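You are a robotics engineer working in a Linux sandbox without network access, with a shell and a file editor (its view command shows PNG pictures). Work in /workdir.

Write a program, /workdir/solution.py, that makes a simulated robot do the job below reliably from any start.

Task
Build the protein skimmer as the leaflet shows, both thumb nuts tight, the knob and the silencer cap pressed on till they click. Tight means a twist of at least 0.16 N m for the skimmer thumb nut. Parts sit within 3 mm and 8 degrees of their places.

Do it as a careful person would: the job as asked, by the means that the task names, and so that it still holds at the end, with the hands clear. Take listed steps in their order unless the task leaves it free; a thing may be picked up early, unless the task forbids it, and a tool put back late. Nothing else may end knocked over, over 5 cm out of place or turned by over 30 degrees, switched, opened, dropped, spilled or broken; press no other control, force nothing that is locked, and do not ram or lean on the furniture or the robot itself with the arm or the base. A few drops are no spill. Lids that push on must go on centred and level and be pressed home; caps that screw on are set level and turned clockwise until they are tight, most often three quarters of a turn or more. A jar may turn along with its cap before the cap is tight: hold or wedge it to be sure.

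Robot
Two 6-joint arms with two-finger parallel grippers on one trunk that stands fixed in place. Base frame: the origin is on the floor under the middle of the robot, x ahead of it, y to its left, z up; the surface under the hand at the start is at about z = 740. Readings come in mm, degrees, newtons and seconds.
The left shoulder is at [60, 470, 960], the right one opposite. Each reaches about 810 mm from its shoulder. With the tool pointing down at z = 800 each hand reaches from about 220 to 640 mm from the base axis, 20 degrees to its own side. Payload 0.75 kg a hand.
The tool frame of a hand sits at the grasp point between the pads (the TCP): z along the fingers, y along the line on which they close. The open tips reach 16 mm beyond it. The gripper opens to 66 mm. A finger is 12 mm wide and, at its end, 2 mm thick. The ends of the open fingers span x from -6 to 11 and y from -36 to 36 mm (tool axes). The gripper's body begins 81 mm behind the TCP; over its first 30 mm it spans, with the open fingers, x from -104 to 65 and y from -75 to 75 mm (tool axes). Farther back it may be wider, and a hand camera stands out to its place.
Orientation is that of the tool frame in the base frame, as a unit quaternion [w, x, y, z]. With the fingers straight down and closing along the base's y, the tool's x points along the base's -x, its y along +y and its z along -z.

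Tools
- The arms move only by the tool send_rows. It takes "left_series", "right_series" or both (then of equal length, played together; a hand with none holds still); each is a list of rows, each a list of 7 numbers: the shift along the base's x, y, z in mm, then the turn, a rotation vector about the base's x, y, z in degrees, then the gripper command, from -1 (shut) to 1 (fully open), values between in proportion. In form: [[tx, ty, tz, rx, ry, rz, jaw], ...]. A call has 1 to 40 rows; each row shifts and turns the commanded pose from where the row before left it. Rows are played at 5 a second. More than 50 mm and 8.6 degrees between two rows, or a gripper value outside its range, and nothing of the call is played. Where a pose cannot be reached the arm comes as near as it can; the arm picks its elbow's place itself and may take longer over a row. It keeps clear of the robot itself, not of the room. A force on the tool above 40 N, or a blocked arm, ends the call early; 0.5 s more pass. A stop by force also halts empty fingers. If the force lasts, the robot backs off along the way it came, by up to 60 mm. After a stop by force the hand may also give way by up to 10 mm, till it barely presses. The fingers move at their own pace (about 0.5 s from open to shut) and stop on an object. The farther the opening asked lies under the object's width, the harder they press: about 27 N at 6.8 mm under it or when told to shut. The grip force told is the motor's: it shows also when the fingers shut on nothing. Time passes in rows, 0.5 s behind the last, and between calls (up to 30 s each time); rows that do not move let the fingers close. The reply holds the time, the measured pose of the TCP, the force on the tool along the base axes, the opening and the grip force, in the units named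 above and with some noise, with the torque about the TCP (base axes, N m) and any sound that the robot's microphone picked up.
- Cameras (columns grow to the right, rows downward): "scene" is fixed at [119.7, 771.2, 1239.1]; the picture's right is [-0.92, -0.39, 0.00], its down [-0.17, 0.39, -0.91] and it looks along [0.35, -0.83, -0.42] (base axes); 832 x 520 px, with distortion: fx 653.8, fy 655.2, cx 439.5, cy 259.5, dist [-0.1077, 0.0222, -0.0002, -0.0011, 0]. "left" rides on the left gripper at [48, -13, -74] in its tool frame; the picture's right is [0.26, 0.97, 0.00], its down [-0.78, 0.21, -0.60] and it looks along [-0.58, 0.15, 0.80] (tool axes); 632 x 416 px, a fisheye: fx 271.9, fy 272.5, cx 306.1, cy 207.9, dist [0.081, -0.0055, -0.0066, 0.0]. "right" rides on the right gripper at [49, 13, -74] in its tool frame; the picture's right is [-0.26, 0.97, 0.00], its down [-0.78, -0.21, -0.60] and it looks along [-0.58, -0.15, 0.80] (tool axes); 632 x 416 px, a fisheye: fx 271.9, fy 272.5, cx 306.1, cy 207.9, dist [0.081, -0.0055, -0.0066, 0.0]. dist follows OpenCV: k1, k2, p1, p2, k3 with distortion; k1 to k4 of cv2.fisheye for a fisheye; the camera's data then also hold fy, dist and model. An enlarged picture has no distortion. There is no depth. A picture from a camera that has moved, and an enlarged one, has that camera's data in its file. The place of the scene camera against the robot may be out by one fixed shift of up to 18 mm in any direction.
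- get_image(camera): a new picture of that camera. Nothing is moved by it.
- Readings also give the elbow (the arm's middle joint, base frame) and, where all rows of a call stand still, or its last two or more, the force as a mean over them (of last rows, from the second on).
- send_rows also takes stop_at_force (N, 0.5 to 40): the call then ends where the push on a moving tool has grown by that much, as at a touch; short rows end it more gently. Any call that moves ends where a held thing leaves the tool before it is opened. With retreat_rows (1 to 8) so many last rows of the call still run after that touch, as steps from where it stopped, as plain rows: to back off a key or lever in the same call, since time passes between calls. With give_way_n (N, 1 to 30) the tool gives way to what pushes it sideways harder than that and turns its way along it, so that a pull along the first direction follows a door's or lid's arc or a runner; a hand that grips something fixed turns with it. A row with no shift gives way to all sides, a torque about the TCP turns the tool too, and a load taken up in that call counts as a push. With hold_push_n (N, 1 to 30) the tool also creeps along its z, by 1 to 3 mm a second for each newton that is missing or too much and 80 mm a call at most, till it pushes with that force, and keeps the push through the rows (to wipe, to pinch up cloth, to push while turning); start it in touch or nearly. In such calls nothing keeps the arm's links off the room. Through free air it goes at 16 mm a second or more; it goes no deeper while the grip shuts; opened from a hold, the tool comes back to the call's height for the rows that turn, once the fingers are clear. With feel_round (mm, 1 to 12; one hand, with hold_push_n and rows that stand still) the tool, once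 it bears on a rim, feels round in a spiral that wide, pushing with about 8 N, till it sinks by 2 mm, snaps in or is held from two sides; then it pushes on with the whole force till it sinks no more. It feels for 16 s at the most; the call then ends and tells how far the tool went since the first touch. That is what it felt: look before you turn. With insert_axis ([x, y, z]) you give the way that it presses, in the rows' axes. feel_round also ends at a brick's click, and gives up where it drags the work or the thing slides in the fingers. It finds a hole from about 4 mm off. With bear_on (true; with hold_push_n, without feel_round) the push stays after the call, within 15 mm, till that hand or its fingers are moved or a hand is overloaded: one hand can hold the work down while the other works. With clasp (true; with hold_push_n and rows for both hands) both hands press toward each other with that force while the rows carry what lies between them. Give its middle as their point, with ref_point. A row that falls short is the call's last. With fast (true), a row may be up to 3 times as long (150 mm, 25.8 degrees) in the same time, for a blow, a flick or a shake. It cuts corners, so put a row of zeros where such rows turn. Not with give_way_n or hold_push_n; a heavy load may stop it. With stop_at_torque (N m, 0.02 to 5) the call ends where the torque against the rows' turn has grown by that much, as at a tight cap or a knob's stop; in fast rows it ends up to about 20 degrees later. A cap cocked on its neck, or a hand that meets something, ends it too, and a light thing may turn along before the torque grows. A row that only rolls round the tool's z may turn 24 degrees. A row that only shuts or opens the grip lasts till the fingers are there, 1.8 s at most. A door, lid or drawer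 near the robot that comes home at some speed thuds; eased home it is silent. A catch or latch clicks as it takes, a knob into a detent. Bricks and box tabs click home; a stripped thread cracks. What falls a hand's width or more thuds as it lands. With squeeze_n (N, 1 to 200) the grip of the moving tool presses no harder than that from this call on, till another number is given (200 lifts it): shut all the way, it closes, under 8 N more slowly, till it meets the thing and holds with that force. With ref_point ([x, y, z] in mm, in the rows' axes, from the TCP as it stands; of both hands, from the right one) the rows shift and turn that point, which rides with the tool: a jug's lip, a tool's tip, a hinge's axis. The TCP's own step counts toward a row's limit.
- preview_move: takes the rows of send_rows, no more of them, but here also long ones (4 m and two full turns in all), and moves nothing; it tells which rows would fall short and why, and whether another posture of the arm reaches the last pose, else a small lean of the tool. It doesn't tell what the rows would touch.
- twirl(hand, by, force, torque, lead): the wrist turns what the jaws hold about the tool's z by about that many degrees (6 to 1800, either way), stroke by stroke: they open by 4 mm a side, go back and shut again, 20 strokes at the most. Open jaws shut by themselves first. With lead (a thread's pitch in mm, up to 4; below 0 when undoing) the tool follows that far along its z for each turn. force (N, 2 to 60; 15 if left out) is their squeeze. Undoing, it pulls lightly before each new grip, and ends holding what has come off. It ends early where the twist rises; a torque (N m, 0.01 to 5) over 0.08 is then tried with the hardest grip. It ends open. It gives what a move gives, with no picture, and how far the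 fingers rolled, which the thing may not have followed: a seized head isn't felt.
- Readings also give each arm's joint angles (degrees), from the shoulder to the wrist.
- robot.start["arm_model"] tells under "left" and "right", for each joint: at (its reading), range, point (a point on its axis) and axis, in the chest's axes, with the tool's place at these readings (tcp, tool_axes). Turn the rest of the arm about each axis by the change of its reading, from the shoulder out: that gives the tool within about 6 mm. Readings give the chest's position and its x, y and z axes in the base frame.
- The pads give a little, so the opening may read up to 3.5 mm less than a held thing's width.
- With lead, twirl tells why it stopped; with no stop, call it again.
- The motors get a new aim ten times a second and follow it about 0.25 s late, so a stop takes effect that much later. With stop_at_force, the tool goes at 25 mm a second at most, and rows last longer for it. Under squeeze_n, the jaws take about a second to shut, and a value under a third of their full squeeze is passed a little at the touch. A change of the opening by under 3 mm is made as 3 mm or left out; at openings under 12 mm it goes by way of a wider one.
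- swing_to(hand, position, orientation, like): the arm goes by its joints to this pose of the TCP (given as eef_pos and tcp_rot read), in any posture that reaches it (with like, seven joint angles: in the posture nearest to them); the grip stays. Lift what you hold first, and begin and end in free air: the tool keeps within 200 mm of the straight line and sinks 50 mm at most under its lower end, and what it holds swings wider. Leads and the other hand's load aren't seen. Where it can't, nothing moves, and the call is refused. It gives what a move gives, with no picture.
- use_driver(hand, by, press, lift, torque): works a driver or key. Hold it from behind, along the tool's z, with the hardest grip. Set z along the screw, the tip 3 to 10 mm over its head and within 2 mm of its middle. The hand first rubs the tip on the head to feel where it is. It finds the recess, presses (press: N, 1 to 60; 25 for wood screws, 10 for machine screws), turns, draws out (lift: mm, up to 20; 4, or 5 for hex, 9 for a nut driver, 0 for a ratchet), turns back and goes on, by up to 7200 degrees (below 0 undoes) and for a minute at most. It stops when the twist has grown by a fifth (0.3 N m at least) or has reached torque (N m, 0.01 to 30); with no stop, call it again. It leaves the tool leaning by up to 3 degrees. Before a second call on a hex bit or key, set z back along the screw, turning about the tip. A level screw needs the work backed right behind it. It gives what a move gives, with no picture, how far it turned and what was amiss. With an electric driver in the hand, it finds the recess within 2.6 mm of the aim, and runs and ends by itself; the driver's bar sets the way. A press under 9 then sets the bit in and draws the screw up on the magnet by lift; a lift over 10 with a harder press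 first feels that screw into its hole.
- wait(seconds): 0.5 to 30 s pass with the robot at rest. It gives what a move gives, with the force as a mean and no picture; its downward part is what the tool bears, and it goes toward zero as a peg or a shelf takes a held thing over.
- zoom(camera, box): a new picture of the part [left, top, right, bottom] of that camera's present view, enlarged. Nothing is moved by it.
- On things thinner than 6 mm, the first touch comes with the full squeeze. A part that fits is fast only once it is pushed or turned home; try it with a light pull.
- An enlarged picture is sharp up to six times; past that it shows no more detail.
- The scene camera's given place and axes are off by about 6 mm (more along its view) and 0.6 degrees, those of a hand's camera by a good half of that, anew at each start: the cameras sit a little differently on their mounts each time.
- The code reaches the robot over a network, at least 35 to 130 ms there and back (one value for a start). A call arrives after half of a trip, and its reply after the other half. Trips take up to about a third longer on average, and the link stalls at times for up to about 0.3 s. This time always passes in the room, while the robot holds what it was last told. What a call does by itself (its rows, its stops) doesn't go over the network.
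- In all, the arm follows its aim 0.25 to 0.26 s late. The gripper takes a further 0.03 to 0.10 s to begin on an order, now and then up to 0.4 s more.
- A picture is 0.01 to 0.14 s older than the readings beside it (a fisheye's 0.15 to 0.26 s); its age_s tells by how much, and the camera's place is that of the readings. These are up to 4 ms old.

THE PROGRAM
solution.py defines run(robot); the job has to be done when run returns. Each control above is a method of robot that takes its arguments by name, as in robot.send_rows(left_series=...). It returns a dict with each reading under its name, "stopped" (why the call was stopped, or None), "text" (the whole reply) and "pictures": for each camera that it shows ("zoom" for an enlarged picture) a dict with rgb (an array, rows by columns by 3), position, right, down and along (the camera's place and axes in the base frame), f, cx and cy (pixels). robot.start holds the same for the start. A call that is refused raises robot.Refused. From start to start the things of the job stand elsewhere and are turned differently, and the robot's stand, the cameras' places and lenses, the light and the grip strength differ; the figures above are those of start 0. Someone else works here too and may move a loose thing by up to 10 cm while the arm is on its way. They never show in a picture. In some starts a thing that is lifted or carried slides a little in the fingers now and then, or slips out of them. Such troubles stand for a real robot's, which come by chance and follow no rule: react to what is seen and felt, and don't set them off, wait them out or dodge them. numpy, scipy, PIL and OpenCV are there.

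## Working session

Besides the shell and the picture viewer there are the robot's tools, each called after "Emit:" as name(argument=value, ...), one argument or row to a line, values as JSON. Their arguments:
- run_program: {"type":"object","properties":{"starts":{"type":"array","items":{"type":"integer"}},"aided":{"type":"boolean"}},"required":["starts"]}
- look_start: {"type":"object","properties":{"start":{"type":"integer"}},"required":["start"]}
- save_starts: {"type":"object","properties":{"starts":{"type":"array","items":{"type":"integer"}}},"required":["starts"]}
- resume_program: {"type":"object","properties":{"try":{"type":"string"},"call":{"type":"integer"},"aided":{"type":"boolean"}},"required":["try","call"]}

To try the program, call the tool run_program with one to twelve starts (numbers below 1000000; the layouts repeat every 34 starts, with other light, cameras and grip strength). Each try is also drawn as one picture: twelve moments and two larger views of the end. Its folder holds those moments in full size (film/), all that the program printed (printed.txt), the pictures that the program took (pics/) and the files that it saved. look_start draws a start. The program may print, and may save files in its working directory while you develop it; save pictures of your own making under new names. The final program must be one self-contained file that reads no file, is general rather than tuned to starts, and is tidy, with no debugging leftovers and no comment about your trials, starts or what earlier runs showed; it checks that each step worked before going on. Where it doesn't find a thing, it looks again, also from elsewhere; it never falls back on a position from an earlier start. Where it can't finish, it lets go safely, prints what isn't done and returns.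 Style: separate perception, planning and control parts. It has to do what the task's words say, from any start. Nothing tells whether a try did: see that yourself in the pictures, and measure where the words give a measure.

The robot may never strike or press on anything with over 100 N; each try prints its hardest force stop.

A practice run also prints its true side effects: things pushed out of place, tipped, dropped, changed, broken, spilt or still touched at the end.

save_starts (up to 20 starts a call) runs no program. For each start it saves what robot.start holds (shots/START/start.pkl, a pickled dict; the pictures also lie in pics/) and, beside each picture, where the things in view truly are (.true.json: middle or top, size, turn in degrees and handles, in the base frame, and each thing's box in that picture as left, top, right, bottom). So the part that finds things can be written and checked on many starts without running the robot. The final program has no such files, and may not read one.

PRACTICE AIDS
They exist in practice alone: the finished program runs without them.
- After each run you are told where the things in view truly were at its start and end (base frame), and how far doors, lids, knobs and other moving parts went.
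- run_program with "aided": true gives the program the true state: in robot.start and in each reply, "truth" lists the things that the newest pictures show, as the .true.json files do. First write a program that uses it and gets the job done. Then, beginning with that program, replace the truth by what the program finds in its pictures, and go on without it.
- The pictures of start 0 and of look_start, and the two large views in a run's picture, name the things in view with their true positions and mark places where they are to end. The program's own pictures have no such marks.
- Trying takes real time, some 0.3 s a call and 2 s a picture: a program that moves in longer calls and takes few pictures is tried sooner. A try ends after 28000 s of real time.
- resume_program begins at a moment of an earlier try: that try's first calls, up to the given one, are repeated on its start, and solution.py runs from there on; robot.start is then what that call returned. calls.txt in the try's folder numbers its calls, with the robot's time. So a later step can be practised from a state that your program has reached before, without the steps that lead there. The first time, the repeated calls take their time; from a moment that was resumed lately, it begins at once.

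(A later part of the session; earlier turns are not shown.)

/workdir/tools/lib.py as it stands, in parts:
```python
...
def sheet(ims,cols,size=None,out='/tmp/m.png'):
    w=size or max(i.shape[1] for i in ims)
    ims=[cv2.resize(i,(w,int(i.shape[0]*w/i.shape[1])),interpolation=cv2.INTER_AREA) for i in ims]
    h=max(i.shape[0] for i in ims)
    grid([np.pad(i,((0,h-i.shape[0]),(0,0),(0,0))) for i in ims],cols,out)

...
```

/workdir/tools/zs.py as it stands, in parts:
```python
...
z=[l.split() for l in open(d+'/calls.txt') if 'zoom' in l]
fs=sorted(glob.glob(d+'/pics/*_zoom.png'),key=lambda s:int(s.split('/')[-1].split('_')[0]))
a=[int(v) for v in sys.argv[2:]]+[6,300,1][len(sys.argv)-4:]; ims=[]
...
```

View /tmp/m186.png

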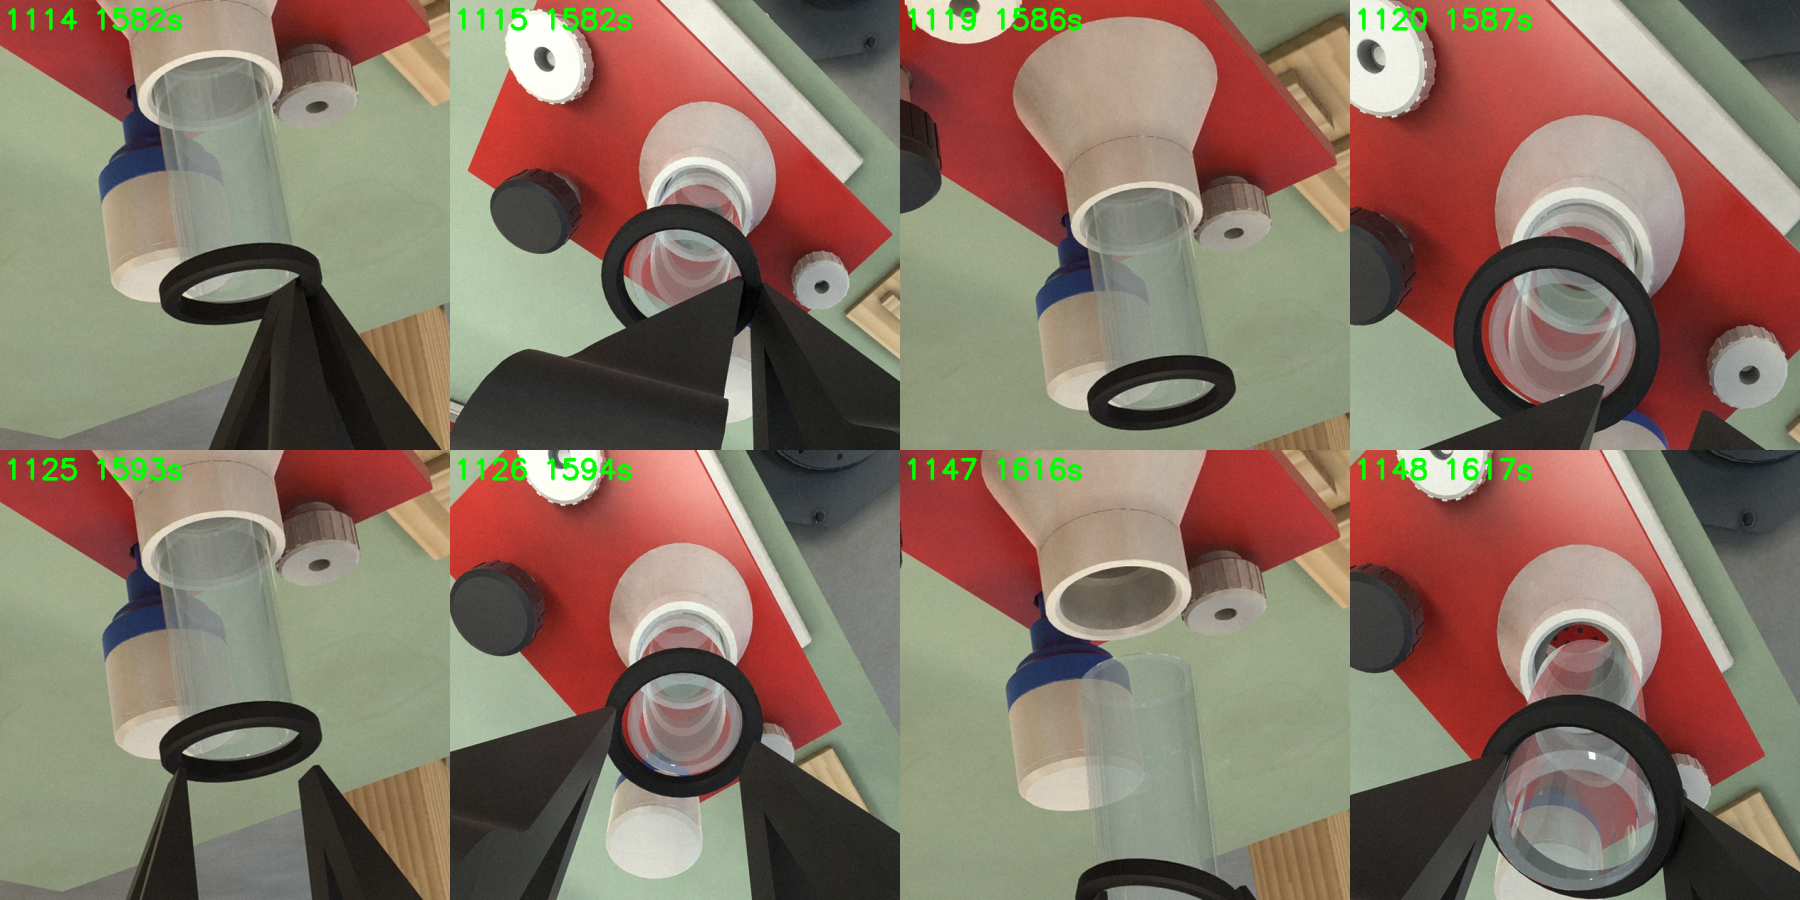

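View /tmp/m188.png

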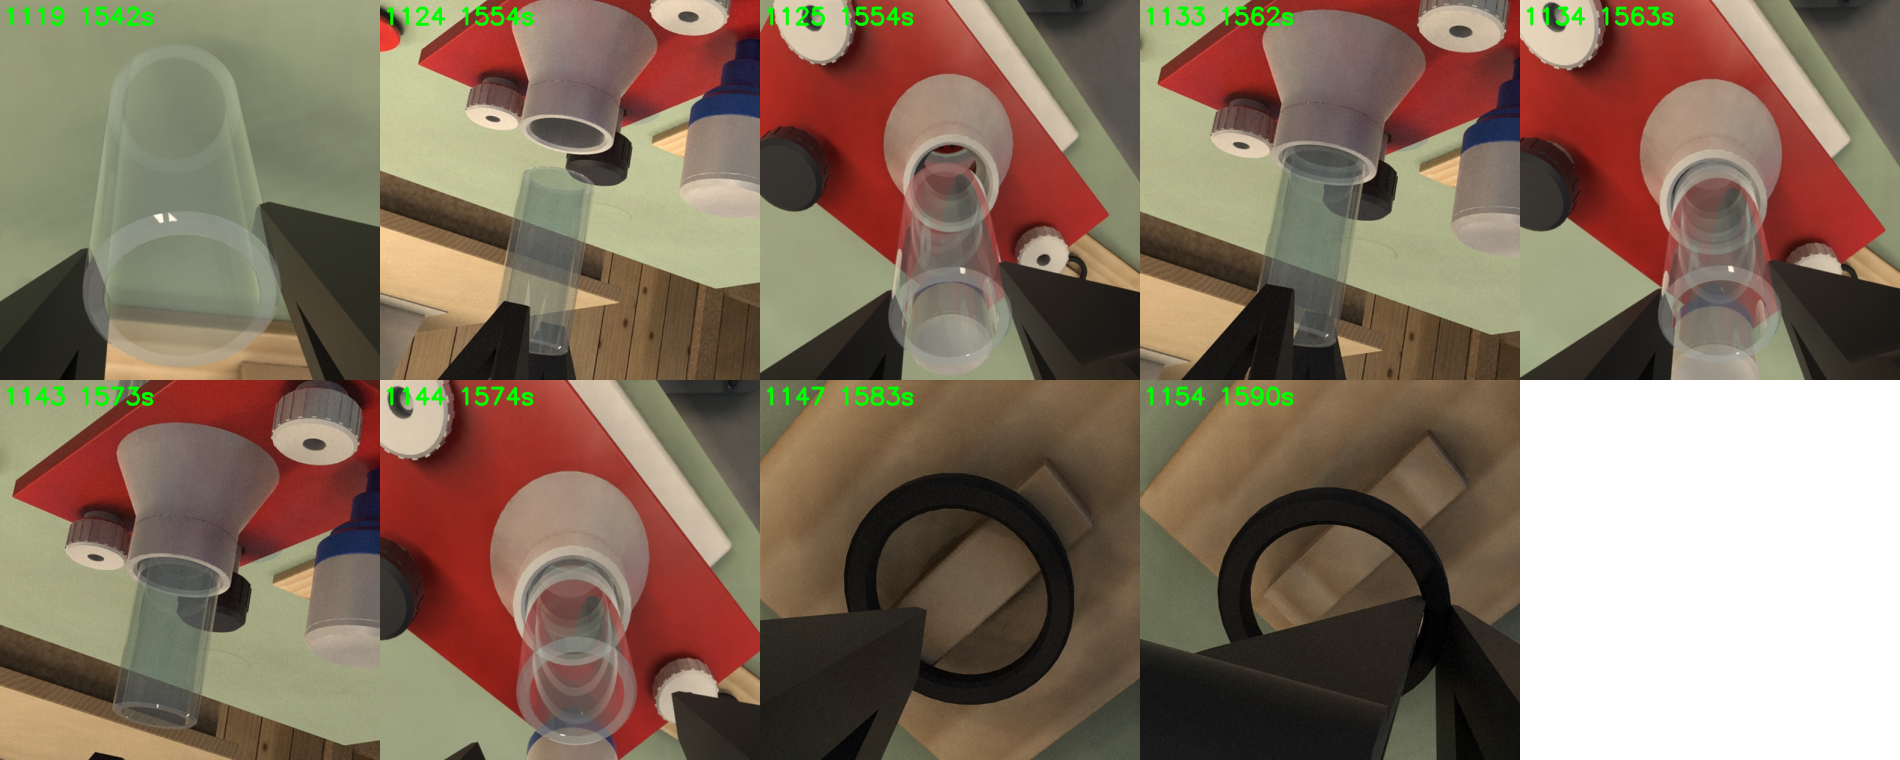

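```bash
cd /workdir && sed -n 1240,1262p runs/061_start188/calls.txt | tr '\n' ';'; echo; python3 tools/zs.py 061_start188 1712 1725 2 700 1; cat src/g_arm.py | sed -n 1,400p | grep -n "def " ; grep -n "def grip" -A32 src/g_arm.py
```

```text
1240 1708.2 s send_rows;1241 1709.0 s send_rows;1242 1709.8 s send_rows;1243 1711.2 s send_rows;1244 1712.4 s send_rows;1245 1713.6 s send_rows;1246 1714.7 s wait;1247 1714.8 s zoom;1248 1715.3 s zoom;1249 1717.9 s send_rows;1250 1719.1 s send_rows;1251 1720.2 s wait;1252 1720.2 s zoom;1253 1721.0 s zoom;1254 1722.6 s send_rows;1255 1723.6 s send_rows;1256 1724.6 s send_rows;1257 1725.6 s send_rows;1258 1728.8 s send_rows;1259 1731.7 s send_rows;1260 1732.8 s wait;1261 1732.8 s zoom;1262 1736.1 s send_rows;
4
26:    def __init__(self, robot, side, estimate):
39:    def T(self):
43:    def angles(self):
46:    def bodies(self, q, width=OPEN, with_camera=True):
53:    def take(self, reply):
65:    def take_pose(self, T, q):
75:    def solve(self, T, limits=True):
79:    def pose_at(self, q):
82:    def azimuth(self, point):
85:    def sag(self, q):
89:    def friction(self, q):
92:    def aim(self, q, coming_from):
96:    def send(self, aims, **options):
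115:    def anchor(self):
122:    def follow(self, path, push=0.0, **options):
129:    def swing(self, *stations):
143:    def straight(self, start, end, step):
152:    def move(self, T, step=15.0, **options):
155:    def settle(self, T, level=0.5, height=1.0, tries=9):
171:    def grip(self, opening, **options):
179:    def squeeze(self, force):
184:    def relax(self):
171:    def grip(self, opening, **options):
172-        """Opens or shuts the fingers while the arm stays; a soft part that gives way may end the first calls early."""
173-        self.opening = opening
174-        for _ in range(3):
175-            with contextlib.suppress(Stopped):
176-                return self.send([self.last_aim], **options)
177-        return self.send([self.last_aim], **options)
178-
179-    def squeeze(self, force):
180-        """Shuts the fingers with at most some force."""
181-        self.grip(0, **({} if force == self.most_squeeze else {"squeeze_n": force}))
182-        self.most_squeeze = force
183-
184-    def relax(self):
185-        """Takes the strain out of the joints where they are."""
186-        self.follow([self.angles] * 2)
```

View /tmp/m.png

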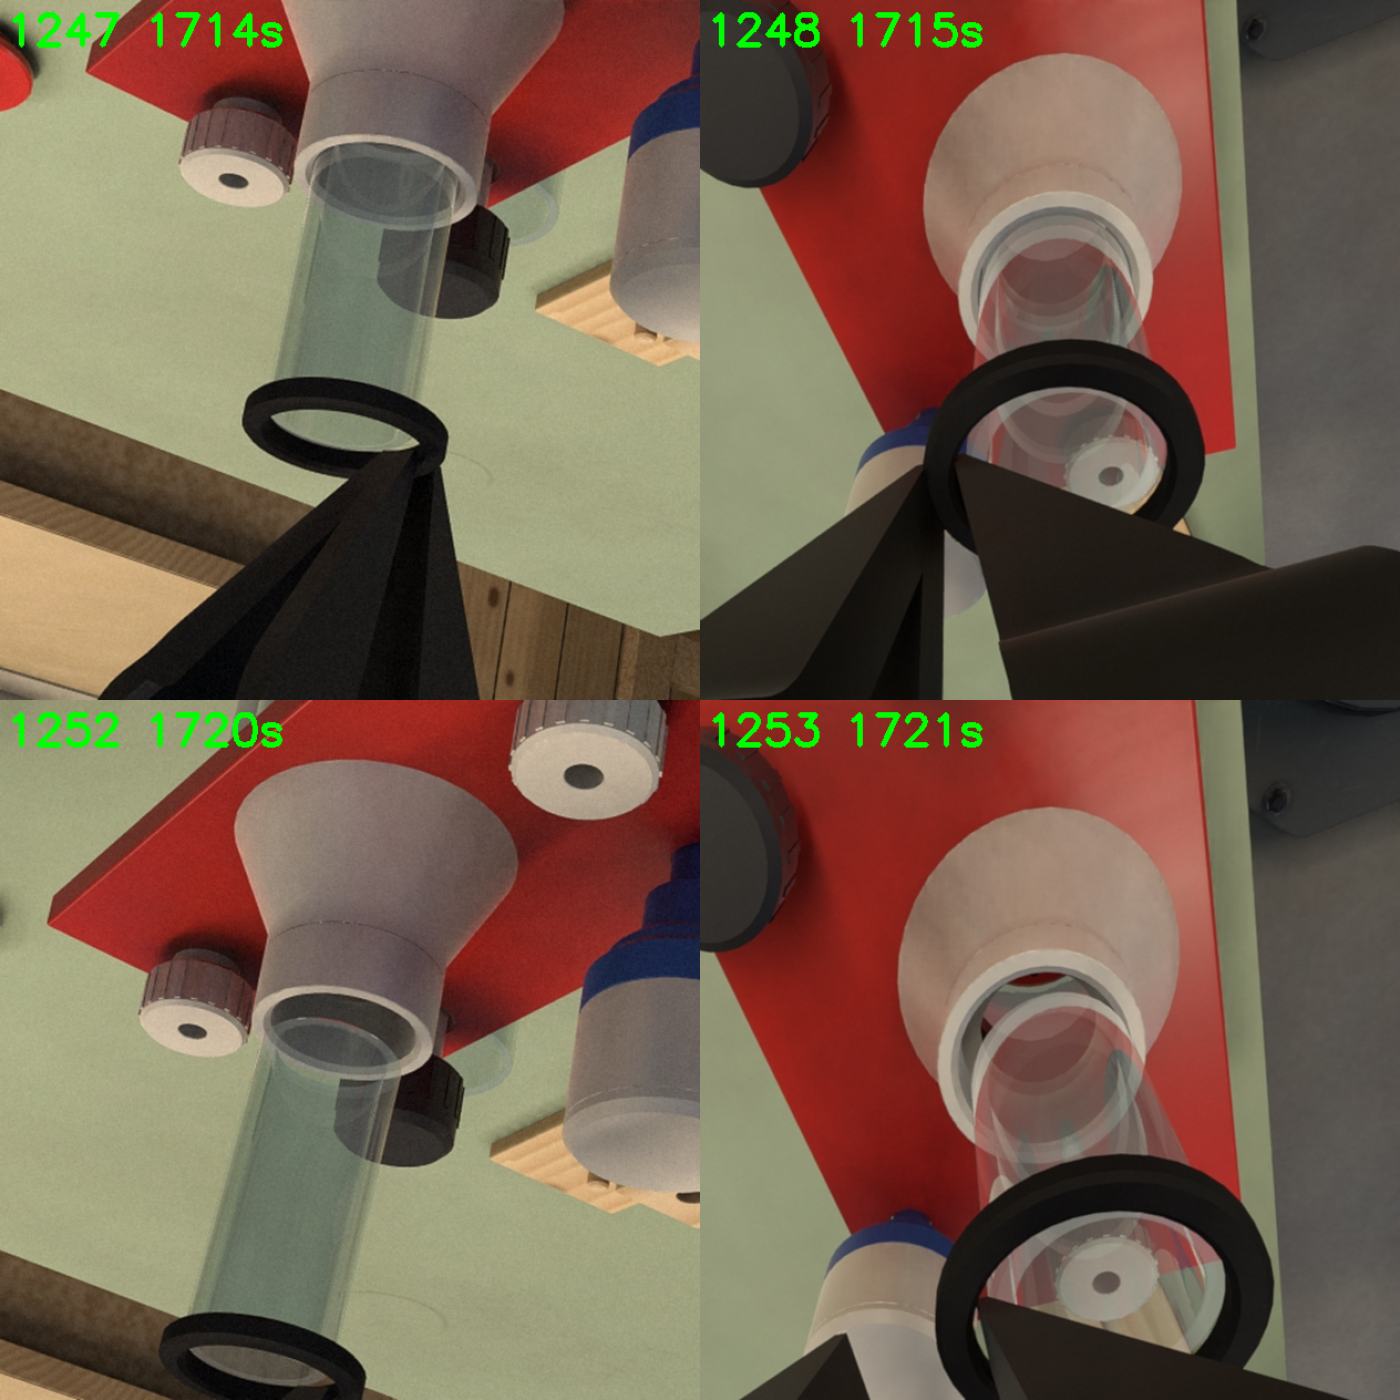

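```bash
cd /workdir && ls -d runs/0[45]*_start*/dbg.txt runs/060*/dbg.txt | wc -l; grep -a -A45 "pick small seal" runs/060_start163/dbg.txt | tail -60 | cut -c1-170; sed -n 85,190p src/g_arm.py; grep -n "def measure" -A28 src/f_*.py src/e_world.py | cut -d- -f3- | head -80
```

```text
64
236 344|    fit left base q0.52 n450 [-0.3 -0.4  0.3 -0.   0.   0.2]
237 344|    fit left large seal q0.72 n450 [ 0.  -0.7  0.3 -0.1  0.   0.1]
238 344|    fit right base q0.53 n450 [-0.   0.5  0.2  0.  -0.  -0.2]
238 344|    fit right large seal q0.78 n450 [-0.  -0.  -0.2  0.  -0.  -0. ]
238 344|   measured [ 2.59 -0.33 22.51] tilt 0.5 F [-1.6 -2.   2. ]
242 348|   aligned [0. 0.] [-0.86 -1.05 14.26]
243 350|   landed [-0.52 -0.55 10.17] [-1.4 -0.1  6.9]
244 351|   pushed 1 [-0.56 -0.63 10.18] [1.3 0.9 9.7]
245 352|   pushed 3 [-0.59 -0.57 10.06] [ 3.4  3.5 11.7]
247 353|    fit left base q0.52 n450 [ 0.4  0.1 -0.   0.   0.   0. ]
248 353|    fit left large seal q0.71 n450 [ 0.3 -0.2  0.1 -0.1 -0.  -0. ]
249 353|    fit right base q0.70 n450 [-0.1 -0.1 -0.   0.   0.  -0.1]
249 353|    fit right large seal q0.67 n450 [-0.1 -0.  -0.3 -0.  -0.  -0. ]
--
1198 1729| pick small seal right lean 0 cost 1.9
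1201 1737|    fit right small seal q0.84 n450 [ 0.2 -0.1  0.  -0.  -0.  -0. ]
1204 1740|   at [-0.34 -0.11 -0.   -0.13  0.12  0.04]
1205 1741|   width 4.2
1208 1743|    fit right small seal q0.87 n450 [-1.2  0.2 -0.1 -0.7 -0.2 -0.4]
1213 1756|    fit left cone plate q0.74 n450 [ 0.3  0.7  0.3  0.  -0.1  0.1]
1213 1756|    fit left neck tube q0.52 n431 [ 0.2 -0.5 -0.2 -0.7 -0.1  0.1]
1213 1756|    fit left small seal q0.82 n298 [-0.1 -0.3  0.5 -0.1  0.3 -0. ]
1214 1756|    fit right cone plate q0.70 n450 [-0.3  0.   0.   0.  -0.  -0.2]
1214 1756|    fit right neck tube q0.54 n335 [-0.2  0.1 -0.2  0.7  0.3 -0.3]
1214 1756|    fit right small seal q0.78 n396 [ 0.1  0.3  0.2 -0.  -0.   0. ]
1214 1756|   measured [ 0.43 -0.27 63.99] tilt 0.2 F [-5.9 -9.2 -3.9]
1216 1759|   aligned [0. 0.] [-0.04 -0.68 53.16]
1217 1760|   landed [ 0.25 -0.64 48.22] [ 7.6 10.8  5.3]
1218 1761|   pushed 1 [ 0.22 -0.79 47.69] [3.8 6.3 8.3]
1219 1762|   pushed 3 [ 0.26 -0.9  47.5 ] [3.8 5.8 9.8]
1221 1764|    fit left cone plate q0.75 n450 [ 0.1  0.1  0.3  0.  -0.   0.1]
1221 1764|    fit left neck tube q0.56 n251 [-0.2  0.3 -0.6  1.   0.8  0.1]
1221 1764|    fit left small seal q0.83 n267 [ 0.1 -0.1  0.4 -0.1 -0.1 -0. ]
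1222 1764|    fit right cone plate q0.70 n450 [-0.1  0.1 -0.  -0.  -0.  -0.2]
1222 1764|    fit right neck tube q0.57 n268 [-0.   0.3 -0.2 -0.9 -0.5  0.2]
1222 1764|    fit right small seal q0.74 n353 [ 0.   0.  -0.2  0.1 -0.1 -0. ]
1222 1764|   measured [ 0.38 -0.54 48.19] tilt 0.8 F [4.  4.4 9.6]
1222 1764|   tube [ 0.    0.54  0.23 -0.43  0.37  0.05] level 0.66
1226 1768|    fit left cone plate q0.80 n450 [-0.2  0.  -0.1  0.   0.  -0.1]
1226 1768|    fit left neck tube q0.51 n288 [-0.1 -0.4  0.2 -0.1  0.1 -0. ]
1226 1768|    fit left small seal q0.85 n450 [ 0.4 -0.2 -0.   0.4 -0.4  0. ]
1227 1768|    fit right cone plate q0.65 n450 [ 0.2 -0.3 -0.  -0.  -0.  -0. ]
1227 1768|    fit right neck tube q0.58 n377 [ 0.2 -0.  -0.2  0.6  0.2  0. ]
1227 1768|    fit right small seal q0.79 n450 [-0.2  0.6  0.3 -0.  -0.   0. ]
1227 1768| FITTED small seal [ 0.57  0.4  47.78] tilt 0.7 False
1227 1768| push small seal right lean 0
1232 1774|    fit left cone plate q0.77 n450 [-0.3 -0.1  0.2 -0.   0.  -0. ]
1232 1774|    fit left neck tube q0.54 n339 [ 0.1 -0.5 -0.2 -0.1  0.  -0. ]
1232 1774|    fit left small seal q0.83 n450 [-0.  -0.1 -0.   0.   0.  -0. ]
1233 1774|    fit right cone plate q0.74 n450 [ 0.   0.2  0.2 -0.  -0.   0. ]
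1233 1774|    fit right neck tube q0.55 n328 [ 0.   0.  -0.3  0.  -0.1 -0. ]
1233 1774|    fit right small seal q0.75 n450 [ 0.1  0.1  0.  -0.  -0.   0. ]
1238 1779|   sink 0.0 [ 0.31  0.34 46.13] [ 5.2  6.9 11.5]
1239 1781|   sink 0.0 [ 0.54  0.57 40.57] [ 3.7  4.7 12. ]
1240 1782|   sink 0.0 [ 0.53  0.42 34.46] [ 4.   5.3 10.4]
1241 1784|   sink 0.0 [ 0.38  0.36 29.25] [ 2.7  4.7 11.8]
1242 1785|   sink 0.0 [ 0.5   0.3  25.75] [ 3.5  1.7 10.9]
1243 1786|   sink 5.0 [ 0.42  0.3  25.7 ] [-3.5 -5.8  4.9]
1244 1787|   sink 10.0 [ 0.13  0.07 21.28] [-0.2 -0.2  9.4]
1245 1788|   sink 10.0 [-0.26 -0.71 19.45] [6.3 6.7 9.1]
    def sag(self, q):
        by_load = -self.load * jacobian(q)[2] / self.STIFFNESS
        return np.radians([0, 0.17, 0.16, 1.0, 0.5, 0]) * weight_torques(q) + by_load + self.extra_sag

    def friction(self, q):
        return np.radians([0.26, 0.11 * max(weight_torques(q)[1], 4), 0.48, 0.17, 0.12, 0.18])

    def aim(self, q, coming_from):
        """What the motors must be told so that the joints come to rest at true angles."""
        return q - self.joints.offsets - self.sag(q) + self.friction(q) * np.tanh((q - coming_from) / (0.02 * DEG))

    def send(self, aims, **options):
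        """Plays motor aims as rows, rounded as the robot rounds them, adding rows where aims lie too far apart."""
        rows, jaw = [], float(np.clip(2 * self.opening / self.OPEN - 1, -1, 1))
        for aim in aims:
            target = forward(aim)
            step = twist_between(self.command, target)
            for left in range(int(max(norm(step[:3]) / 49, norm(step[3:]) / (8.5 * DEG))) + 1, 0, -1):
                row = twist_between(self.command, target) / left / spreads(1, 1, 1, 1)
                row = [*row[:3].round(1).tolist(), *row[3:].round(2).tolist()]
                self.command = nudged(self.command, row * spreads(1, 1, 1, 1))
                rows.append([*row, jaw])
        self.last_aim, self.unsettled = aims[-1], True
        for first in range(0, len(rows), 40):
            self.take(self.robot.send_rows(**{f"{self.side}_series": rows[first:first + 40]}, **options))
            if self.stopped or "out of reach" in self.text:
                why = self.stopped or f"the {self.side} arm fell short"
                self.anchor()
                raise Stopped(why)

    def anchor(self):
        """Tells the arm outright to stay where it is, so that the pose that rows count from is known."""
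        self.last_aim, self.push, self.unsettled = self.aim(self.angles, self.angles), 0.0, True
        self.command = forward(self.last_aim)
        self.take(self.robot.swing_to(hand=self.side, position=(self.command[:3, 3] + self.origin).tolist(),
                                      orientation=[float(v) for v in to_quaternion(self.command[:3, :3])]))

    def follow(self, path, push=0.0, **options):
        """Goes through true joint angles, one to a row; to push down, each joint is bent as far as that force bends it."""
        pushes = np.linspace(self.push, push, len(path) + 1)[1:]
        self.push = push
        self.send([self.aim(q, before) - force * jacobian(q)[2] / self.STIFFNESS
                   for before, q, force in zip([self.angles, *path], path, pushes)], **options)

    def swing(self, *stations):
        """Goes through joint angles by the joints, easing into the last; a heavy load goes at half the pace."""
        path, stride = [], spreads(42, 42, 7.6, 7.6) / (2 if self.load > 2 else 1)
        for a, b in zip([self.angles, *stations], stations):
            for count in range(int(np.abs(b - a).max() / (9 * DEG)) + 1, 80):
                poses = [forward(a + (b - a) * k / count) for k in range(count + 1)]
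                steps = np.array([twist_between(A, B) for A, B in zip(poses, poses[1:])]) / stride
                if np.linalg.norm(steps.reshape(-1, 3), axis=1).max() < 1:
                    break
            path += [a + (b - a) * (k + 1) / count for k in range(count)]
        before = [self.angles, *path][-2]
        self.extra_sag = 0.5 * self.extra_sag
        self.follow(path[:-1] + [before + (path[-1] - before) * share for share in (0.65, 0.93, 1)])

    def straight(self, start, end, step):
        """Joint angles along a straight line between two poses of the tool."""
        twist = twist_between(start, end)
        count = int(max(norm(twist[:3]) / step, norm(twist[3:]) / (7 * DEG))) + 1
        path = [self.solve(nudged(start, twist * (k + 1) / count), limits=False) for k in range(count)]
        if any(q is None for q in path):
            raise Trouble(f"the {self.side} arm cannot reach along its way")
        return path

    def move(self, T, step=15.0, **options):
        self.follow(self.straight(self.T, T, step), **options)

    def settle(self, T, level=0.5, height=1.0, tries=9):
        """Corrects the tool's place until the readings put it at a pose."""
        for count in range(tries):
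            miss = twist_between(self.T, T)
            if max(norm(miss[:2]) / level, abs(miss[2]) / height) < 1 + 0.12 * count:
                return
            if count == 1 and norm(miss[:3]) > 2.5:
                self.anchor()
                log('  anchored', miss / U6)  #D
            self.move(T)
            if count > 1 and min(norm(miss[:3]), norm(twist_between(self.T, T)[:3])) > 5:
                self.relax()
                raise Trouble(f"the {self.side} hand met something")
            error = np.clip(self.angles - self.solve(T, limits=False), -DEG, DEG)
            self.extra_sag = 0.95 * self.extra_sag + (0.2 + 0.25 * np.abs(error) / DEG) * error

    def grip(self, opening, **options):
        """Opens or shuts the fingers while the arm stays; a soft part that gives way may end the first calls early."""
        self.opening = opening
        for _ in range(3):
            with contextlib.suppress(Stopped):
                return self.send([self.last_aim], **options)
        return self.send([self.last_aim], **options)

    def squeeze(self, force):
        """Shuts the fingers with at most some force."""
        self.grip(0, **({} if force == self.most_squeeze else {"squeeze_n": force}))
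        self.most_squeeze = force

    def relax(self):
        """Takes the strain out of the joints where they are."""
        self.follow([self.angles] * 2)
src/f_eyes.py:188:    def measure(self, cameras, part, host, point):
        """Measures a part against the skimmer, from the working hand and from aside."""
        base, marks = self.things["base"], self.marks(part, host)
        around = np.vstack([apply(part.T, part.corners), point + lattice((-32, 32), (-32, 32), (-22, 5))])
        seen = []
        for watcher in cameras[1:]:
            seen += self.look(watcher, base) if base in marks else []
            seen += self.look(watcher, *(thing for thing in marks if thing is not base), part, around=around)
        seen += self.look(cameras[0], *marks, part, around=around)
        if not set(marks) & set(seen):
            raise Trouble(f"the {host.name} is not seen where it should be")
        if part not in seen:
            raise Trouble(f"the {part.name} is not seen where it should be")

    def fit_fingers(self, arm):
        picture = self.picture(self.eyes[arm], apply(arm.T, [[4, -46, 16], [4, 46, 16], [-10, 0, -10]]))
        return self.fit(self.eyes[arm], picture, fingers(arm.width), arm.tool)
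```

```bash
cd /workdir && for f in runs/0[3456]*_start*/dbg.txt; do n=$(grep -a -c "push small seal" $f); s=$(grep -a -c "straighten small seal" $f); p=$(grep -a "PUSHED small seal" $f | sed 's/.*seal//' | tr -s ' ' | tr '\n' '|'); [ "$n" != 0 ] && echo "$(dirname $f | cut -d/ -f2) n=$n s=$s $p"; done | cut -c1-220 | tail -70
```

```text
031_start13 n=1 s=0  [-0.99 0.02 -0.4 ] tilt 0.1 True to -0.3|
031_start14 n=10 s=0 
031_start15 n=1 s=0  [-0.11 -1.08 -0.13] tilt 0.2 True to -1.8|
031_start16 n=1 s=0  [-0.29 0.38 0.1 ] tilt 0.2 True to 0.3|
031_start2 n=11 s=0 
031_start3 n=1 s=0  [ 0.19 -0.75 0.48] tilt 1.5 True to -0.2|
031_start4 n=1 s=0  [-0.96 0.56 -0.31] tilt 0.5 True to 0.5|
031_start5 n=1 s=0  [-1.06 0.17 0.39] tilt 1.9 True to 1.0|
031_start7 n=1 s=0  [-0.36 -0.73 0.19] tilt 0.9 True to -0.3|
031_start9 n=1 s=0  [-0.1 -0.3 -0.36] tilt 0.2 True to -0.6|
033_start2 n=3 s=0 
034_start8 n=4 s=0  [-0.47 0.45 46.17] tilt 4.1 False to 41.6| [-5.27 -1.71 44.95] tilt 6.3 False to 42.2|
035_start12 n=3 s=0  [ 0.23 -0.04 17.45] tilt 9.6 False to 17.5| [-0.58 -0.5 -0.09] tilt 0.8 False to 4.7| [-0.44 -0.58 -0.17] tilt 0.8 True to 0.6|
035_start36 n=1 s=0  [-0.26 0.77 -0.01] tilt 0.2 True to -0.1|
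035_start38 n=1 s=0  [-0.44 0.94 0.05] tilt 0.9 True to 0.2|
035_start48 n=2 s=0  [ 0.02 -0.11 -0.23] tilt 0.8 True to 0.4|
035_start51 n=1 s=0  [-0.14 0.59 -0.19] tilt 0.1 True to 0.2|
036_start34 n=1 s=0  [-0.51 -0.26 0.15] tilt 0.3 True to 0.3|
036_start35 n=1 s=0  [-0.52 -0.72 -0.17] tilt 0.6 True to 0.1|
036_start42 n=2 s=0  [0.32 0.41 2.03] tilt 7.8 True to 2.4| [ 0.37 0.56 -0.18] tilt 0.4 True to 0.2|
036_start45 n=1 s=1  [-0.93 -0.41 0.14] tilt 1.1 True to 0.5|
036_start49 n=1 s=0  [-0.7 -0.04 0.25] tilt 0.2 True to 0.5|
036_start53 n=1 s=0  [ 0.1 -0.17 0.03] tilt 0.2 True to 0.2|
037_start38 n=1 s=0  [-0.75 1.58 0.83] tilt 2.3 True to 1.5|
037_start48 n=1 s=0  [ 0.18 -1.25 0.05] tilt 0.5 True to 0.4|
037_start69 n=2 s=0  [-0.19 0.73 1.73] tilt 5.0 True to 1.7| [-0.43 0.63 -0.21] tilt 0.4 True to 0.4|
037_start70 n=1 s=0  [ 0.27 -0.02 0.08] tilt 0.2 True to 0.0|
037_start73 n=1 s=0  [-0.17 0.64 -0.13] tilt 0.3 True to 0.0|
037_start76 n=1 s=0  [0.18 0.98 0.07] tilt 1.3 True to 0.5|
037_start77 n=1 s=1  [-0.72 -0.63 0.97] tilt 2.2 True to 0.9|
037_start78 n=1 s=4  [ 0.24 -0.08 0.16] tilt 0.6 True to 0.9|
037_start85 n=1 s=1  [-0.14 0.12 0.04] tilt 0.1 True to 0.2|
037_start86 n=1 s=1  [-0.5 -0.16 -0.74] tilt 0.1 True to -0.2|
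037_start87 n=1 s=0  [-1.11 -0.03 0.01] tilt 0.9 True to 0.1|
038_start104 n=1 s=0  [-0.05 0.63 -0.03] tilt 0.2 True to 0.1|
038_start105 n=1 s=0  [-0.21 0.11 -0.07] tilt 0.8 True to 0.2|
038_start106 n=1 s=0  [-0.32 1.66 0.3 ] tilt 0.8 True to 0.3|
038_start108 n=1 s=0  [-0.08 0.38 0.16] tilt 0.9 True to 0.6|
038_start109 n=1 s=0  [ 0.33 1.03 -0.08] tilt 0.6 True to 0.2|
038_start113 n=2 s=0  [-0.77 -0.33 24.39] tilt 5.6 False to 25.2| [-0.8 -0.92 -0.01] tilt 0.2 True to 0.0|
038_start114 n=1 s=0  [-0.06 1.33 -0.12] tilt 0.2 True to -0.1|
038_start115 n=1 s=0  [-0.33 0.43 0.09] tilt 0.4 True to 0.3|
038_start116 n=1 s=0  [-0.45 -0.66 0.2 ] tilt 0.8 True to 1.2|
038_start117 n=1 s=0  [-0.74 0.12 0.02] tilt 0.2 True to 0.2|
038_start118 n=1 s=0  [ 0.67 1.04 -0.08] tilt 0.7 True to 1.0|
048_start120 n=1 s=0  [-0.22 0.43 -0.41] tilt 0.4 True to 0.1|
048_start126 n=1 s=0  [-0.5 0.59 0.15] tilt 0.0 True to 0.6|
048_start127 n=1 s=0  [ 0.37 0.45 -0.1 ] tilt 0.1 True to 0.1|
048_start128 n=1 s=0  [ 0.9 0.17 -0.35] tilt 0.2 True to -0.0|
048_start130 n=1 s=0  [0.56 0.33 0.06] tilt 0.5 True to 0.5|
048_start131 n=1 s=0  [-0.21 0.81 -0.09] tilt 0.5 True to 0.3|
050_start148 n=2 s=0  [ 1.04 0.26 48.09] tilt 0.7 False to 48.6| [0.49 0.93 0.14] tilt 0.5 True to 0.5|
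050_start149 n=1 s=0  [0.05 1.03 0.02] tilt 0.3 True to -0.0|
050_start150 n=1 s=0  [ 0.08 -0.58 -0.28] tilt 0.2 True to 0.2|
050_start151 n=1 s=0  [-0.67 -0.18 0.67] tilt 3.2 True to 1.4|
050_start152 n=1 s=0  [-0.21 -0.34 0.02] tilt 0.2 True to 0.1|
050_start153 n=1 s=0  [-0.64 1.02 0.02] tilt 0.1 True to -0.3|
050_start154 n=1 s=0  [ 0.76 0.68 -0.51] tilt 0.9 True to -0.1|
050_start155 n=1 s=0  [ 0.26 0.53 -0. ] tilt 0.2 True to 0.3|
051_start156 n=1 s=0  [0.8 0.3 0.05] tilt 0.2 True to 0.5|
051_start157 n=1 s=0  [ 0.33 0.04 -0.52] tilt 0.7 True to 0.5|
051_start158 n=1 s=0  [0.75 0.59 0.28] tilt 0.4 True to 0.3|
051_start159 n=1 s=0  [-0.5 0.23 -0.38] tilt 0.7 True to -0.2|
051_start166 n=1 s=0  [-0.52 -0.07 0.14] tilt 0.3 True to 0.7|
051_start167 n=1 s=0  [0.39 1.08 0.11] tilt 0.2 True to 1.1|
051_start170 n=1 s=0  [-0.16 -0.18 -0.61] tilt 0.4 True to -0.0|
051_start176 n=1 s=0  [-0.24 0.58 0.27] tilt 0.3 True to 0.8|
060_start163 n=1 s=0  [-0.98 -0.08 -0.16] tilt 0.2 True to 0.2|
060_start197 n=1 s=0  [-0.51 0.27 0.32] tilt 0.3 True to 0.5|
```

```bash
cd /workdir && python3 - <<'E'
import sys; sys.path.insert(0,'tools')
from lib import *
d='/workdir/runs/061_start188'
z=[l.split() for l in open(d+'/calls.txt') if 'zoom' in l]
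fs=sorted(glob.glob(d+'/pics/*_zoom.png'),key=lambda s:int(s.split('/')[-1].split('_')[0]))
ims=[]
for c,f in zip(z,fs):
    if 1655<=float(c[1])<=1716:
        im=cv2.imread(f); h,w=im.shape[:2]; im=im[int(h*.42):int(h*.92),int(w*.25):int(w*.75)]
        im=(255*(im/255.)**0.6).astype('uint8')
        cv2.putText(im,'%s'%(c[0]),(5,25),0,0.9,(0,255,0),2); ims.append(im)
ims=ims[0::2]+ims[1::2]
sheet(ims,len(ims)//2,290)
E
sed -n 1178,1248p runs/061_start188/calls.txt | awk '{printf "%s:%s ", $1, substr($4,1,2)}'; grep -n "def levelling" -A26 src/h_plan.py; grep -n "^def grasp" -A16 src/h_plan.py; grep -n "^PADS" src/*.py
```

```text
1178:se 1179:wa 1180:zo 1181:se 1182:se 1183:sw 1184:se 1185:se 1186:se 1187:se 1188:se 1189:wa 1190:zo 1191:zo 1192:se 1193:se 1194:sw 1195:se 1196:se 1197:se 1198:se 1199:se 1200:se 1201:se 1202:se 1203:se 1204:wa 1205:zo 1206:zo 1207:se 1208:se 1209:se 1210:se 1211:se 1212:se 1213:se 1214:wa 1215:zo 1216:zo 1217:se 1218:se 1219:se 1220:se 1221:se 1222:wa 1223:zo 1224:zo 1225:se 1226:se 1227:se 1228:se 1229:wa 1230:zo 1231:zo 1232:se 1233:se 1234:se 1235:se 1236:se 1237:wa 1238:zo 1239:zo 1240:se 1241:se 1242:se 1243:se 1244:se 1245:se 1246:wa 1247:zo 1248:zo 215:    def levelling(self, thing, level):
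216-        """A carry that turns a part level where it hangs, with as little spin as keeps the hand clear all the way."""
217-        best = Carry()
218-        for spin in np.radians([0, 12, -12, 25, -25]):
219-            goal, own = spun(level, spin), (spin / (15 * DEG)) ** 2
220-            between = [nudged(thing.T, twist_between(thing.T, goal) * share) for share in (0.25, 0.5, 0.75)]
221-            carry = self.carry(thing, thing.T, goal, bound=best.cost - own, between=between)
222-            best = carry._replace(cost=carry.cost + own) if carry.arm else best
223-        return best
224-
225-    def push(self, thing, goal):
226-        """The best way to push a part down to a pose with the fingertips, one of them on its higher side."""
227-        obstacles, best = Obstacles.of_things(self.standing(thing)).near(goal[:3, 3], 260), Carry()
228-        for lean, arm in itertools.product(LEANS[:8], self.world.arms):
229-            touches = [touch(thing, spin, lean) for spin in SPINS]
230-            own = (lean / (7 * DEG)) ** 2 + np.array([
231-                norm(twist_between(arm.T, goal @ G) / spreads(300, 300, 180, 180))
232-                + (np.cross(thing.T[:3, 2], (goal @ G)[:3, 1])[2] / (3 * DEG)) ** 2 for G in touches])
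233-            costs = own + self.grasp_costs(arm, thing, goal, touches, thing.T[2, 3] - goal[2, 3] + 24, obstacles,
234-                                           best.cost - own, ledge(thing)[0] + 5)
235-            if costs.min() < best.cost:
236-                best = Carry(costs.min(), arm, touches[costs.argmin()], goal)
237-        return best
238-
239-    def viewing_width(self, T, least):
240-        """An opening that keeps the fingers out of the camera's view, if they have room for it at a pose."""
241-        wide = max(least, 45)
62:def grasp(thing, spin, lean, side=1):
63-    """The tool's pose in a part's axes."""
64-    grip, R = GRIPS[thing.kind], tool_axes(spin, lean)
65-    return pose([*grip.centre, grip.height] + side * grip.wall * R[:, 1] - R @ PADS, R)
66-
67-
68-def ledge(thing):
69-    """How far apart and how high on a part the fingertips push it: on its top rim, unless its grip names a better place."""
70-    rim = [r for solid in thing.solids if isinstance(solid, Lathe) for r, z in solid.a if z == thing.height]
71-    return GRIPS[thing.kind].ledge or (sum(rim) - 1.7, thing.height)
72-
73-
74-def touch(thing, spin, lean):
75-    """The tool's pose in a part's axes with the fingertips resting on its ledge."""
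76-    R = tool_axes(spin, lean)
77-    return pose(ledge(thing)[1] * EZ - R @ (PADS + [5 * np.sign(lean), 0, 2]), R)
78-
src/c_parts.py:10:PADS = np.array([3.55, 0.0, 13.6])
```

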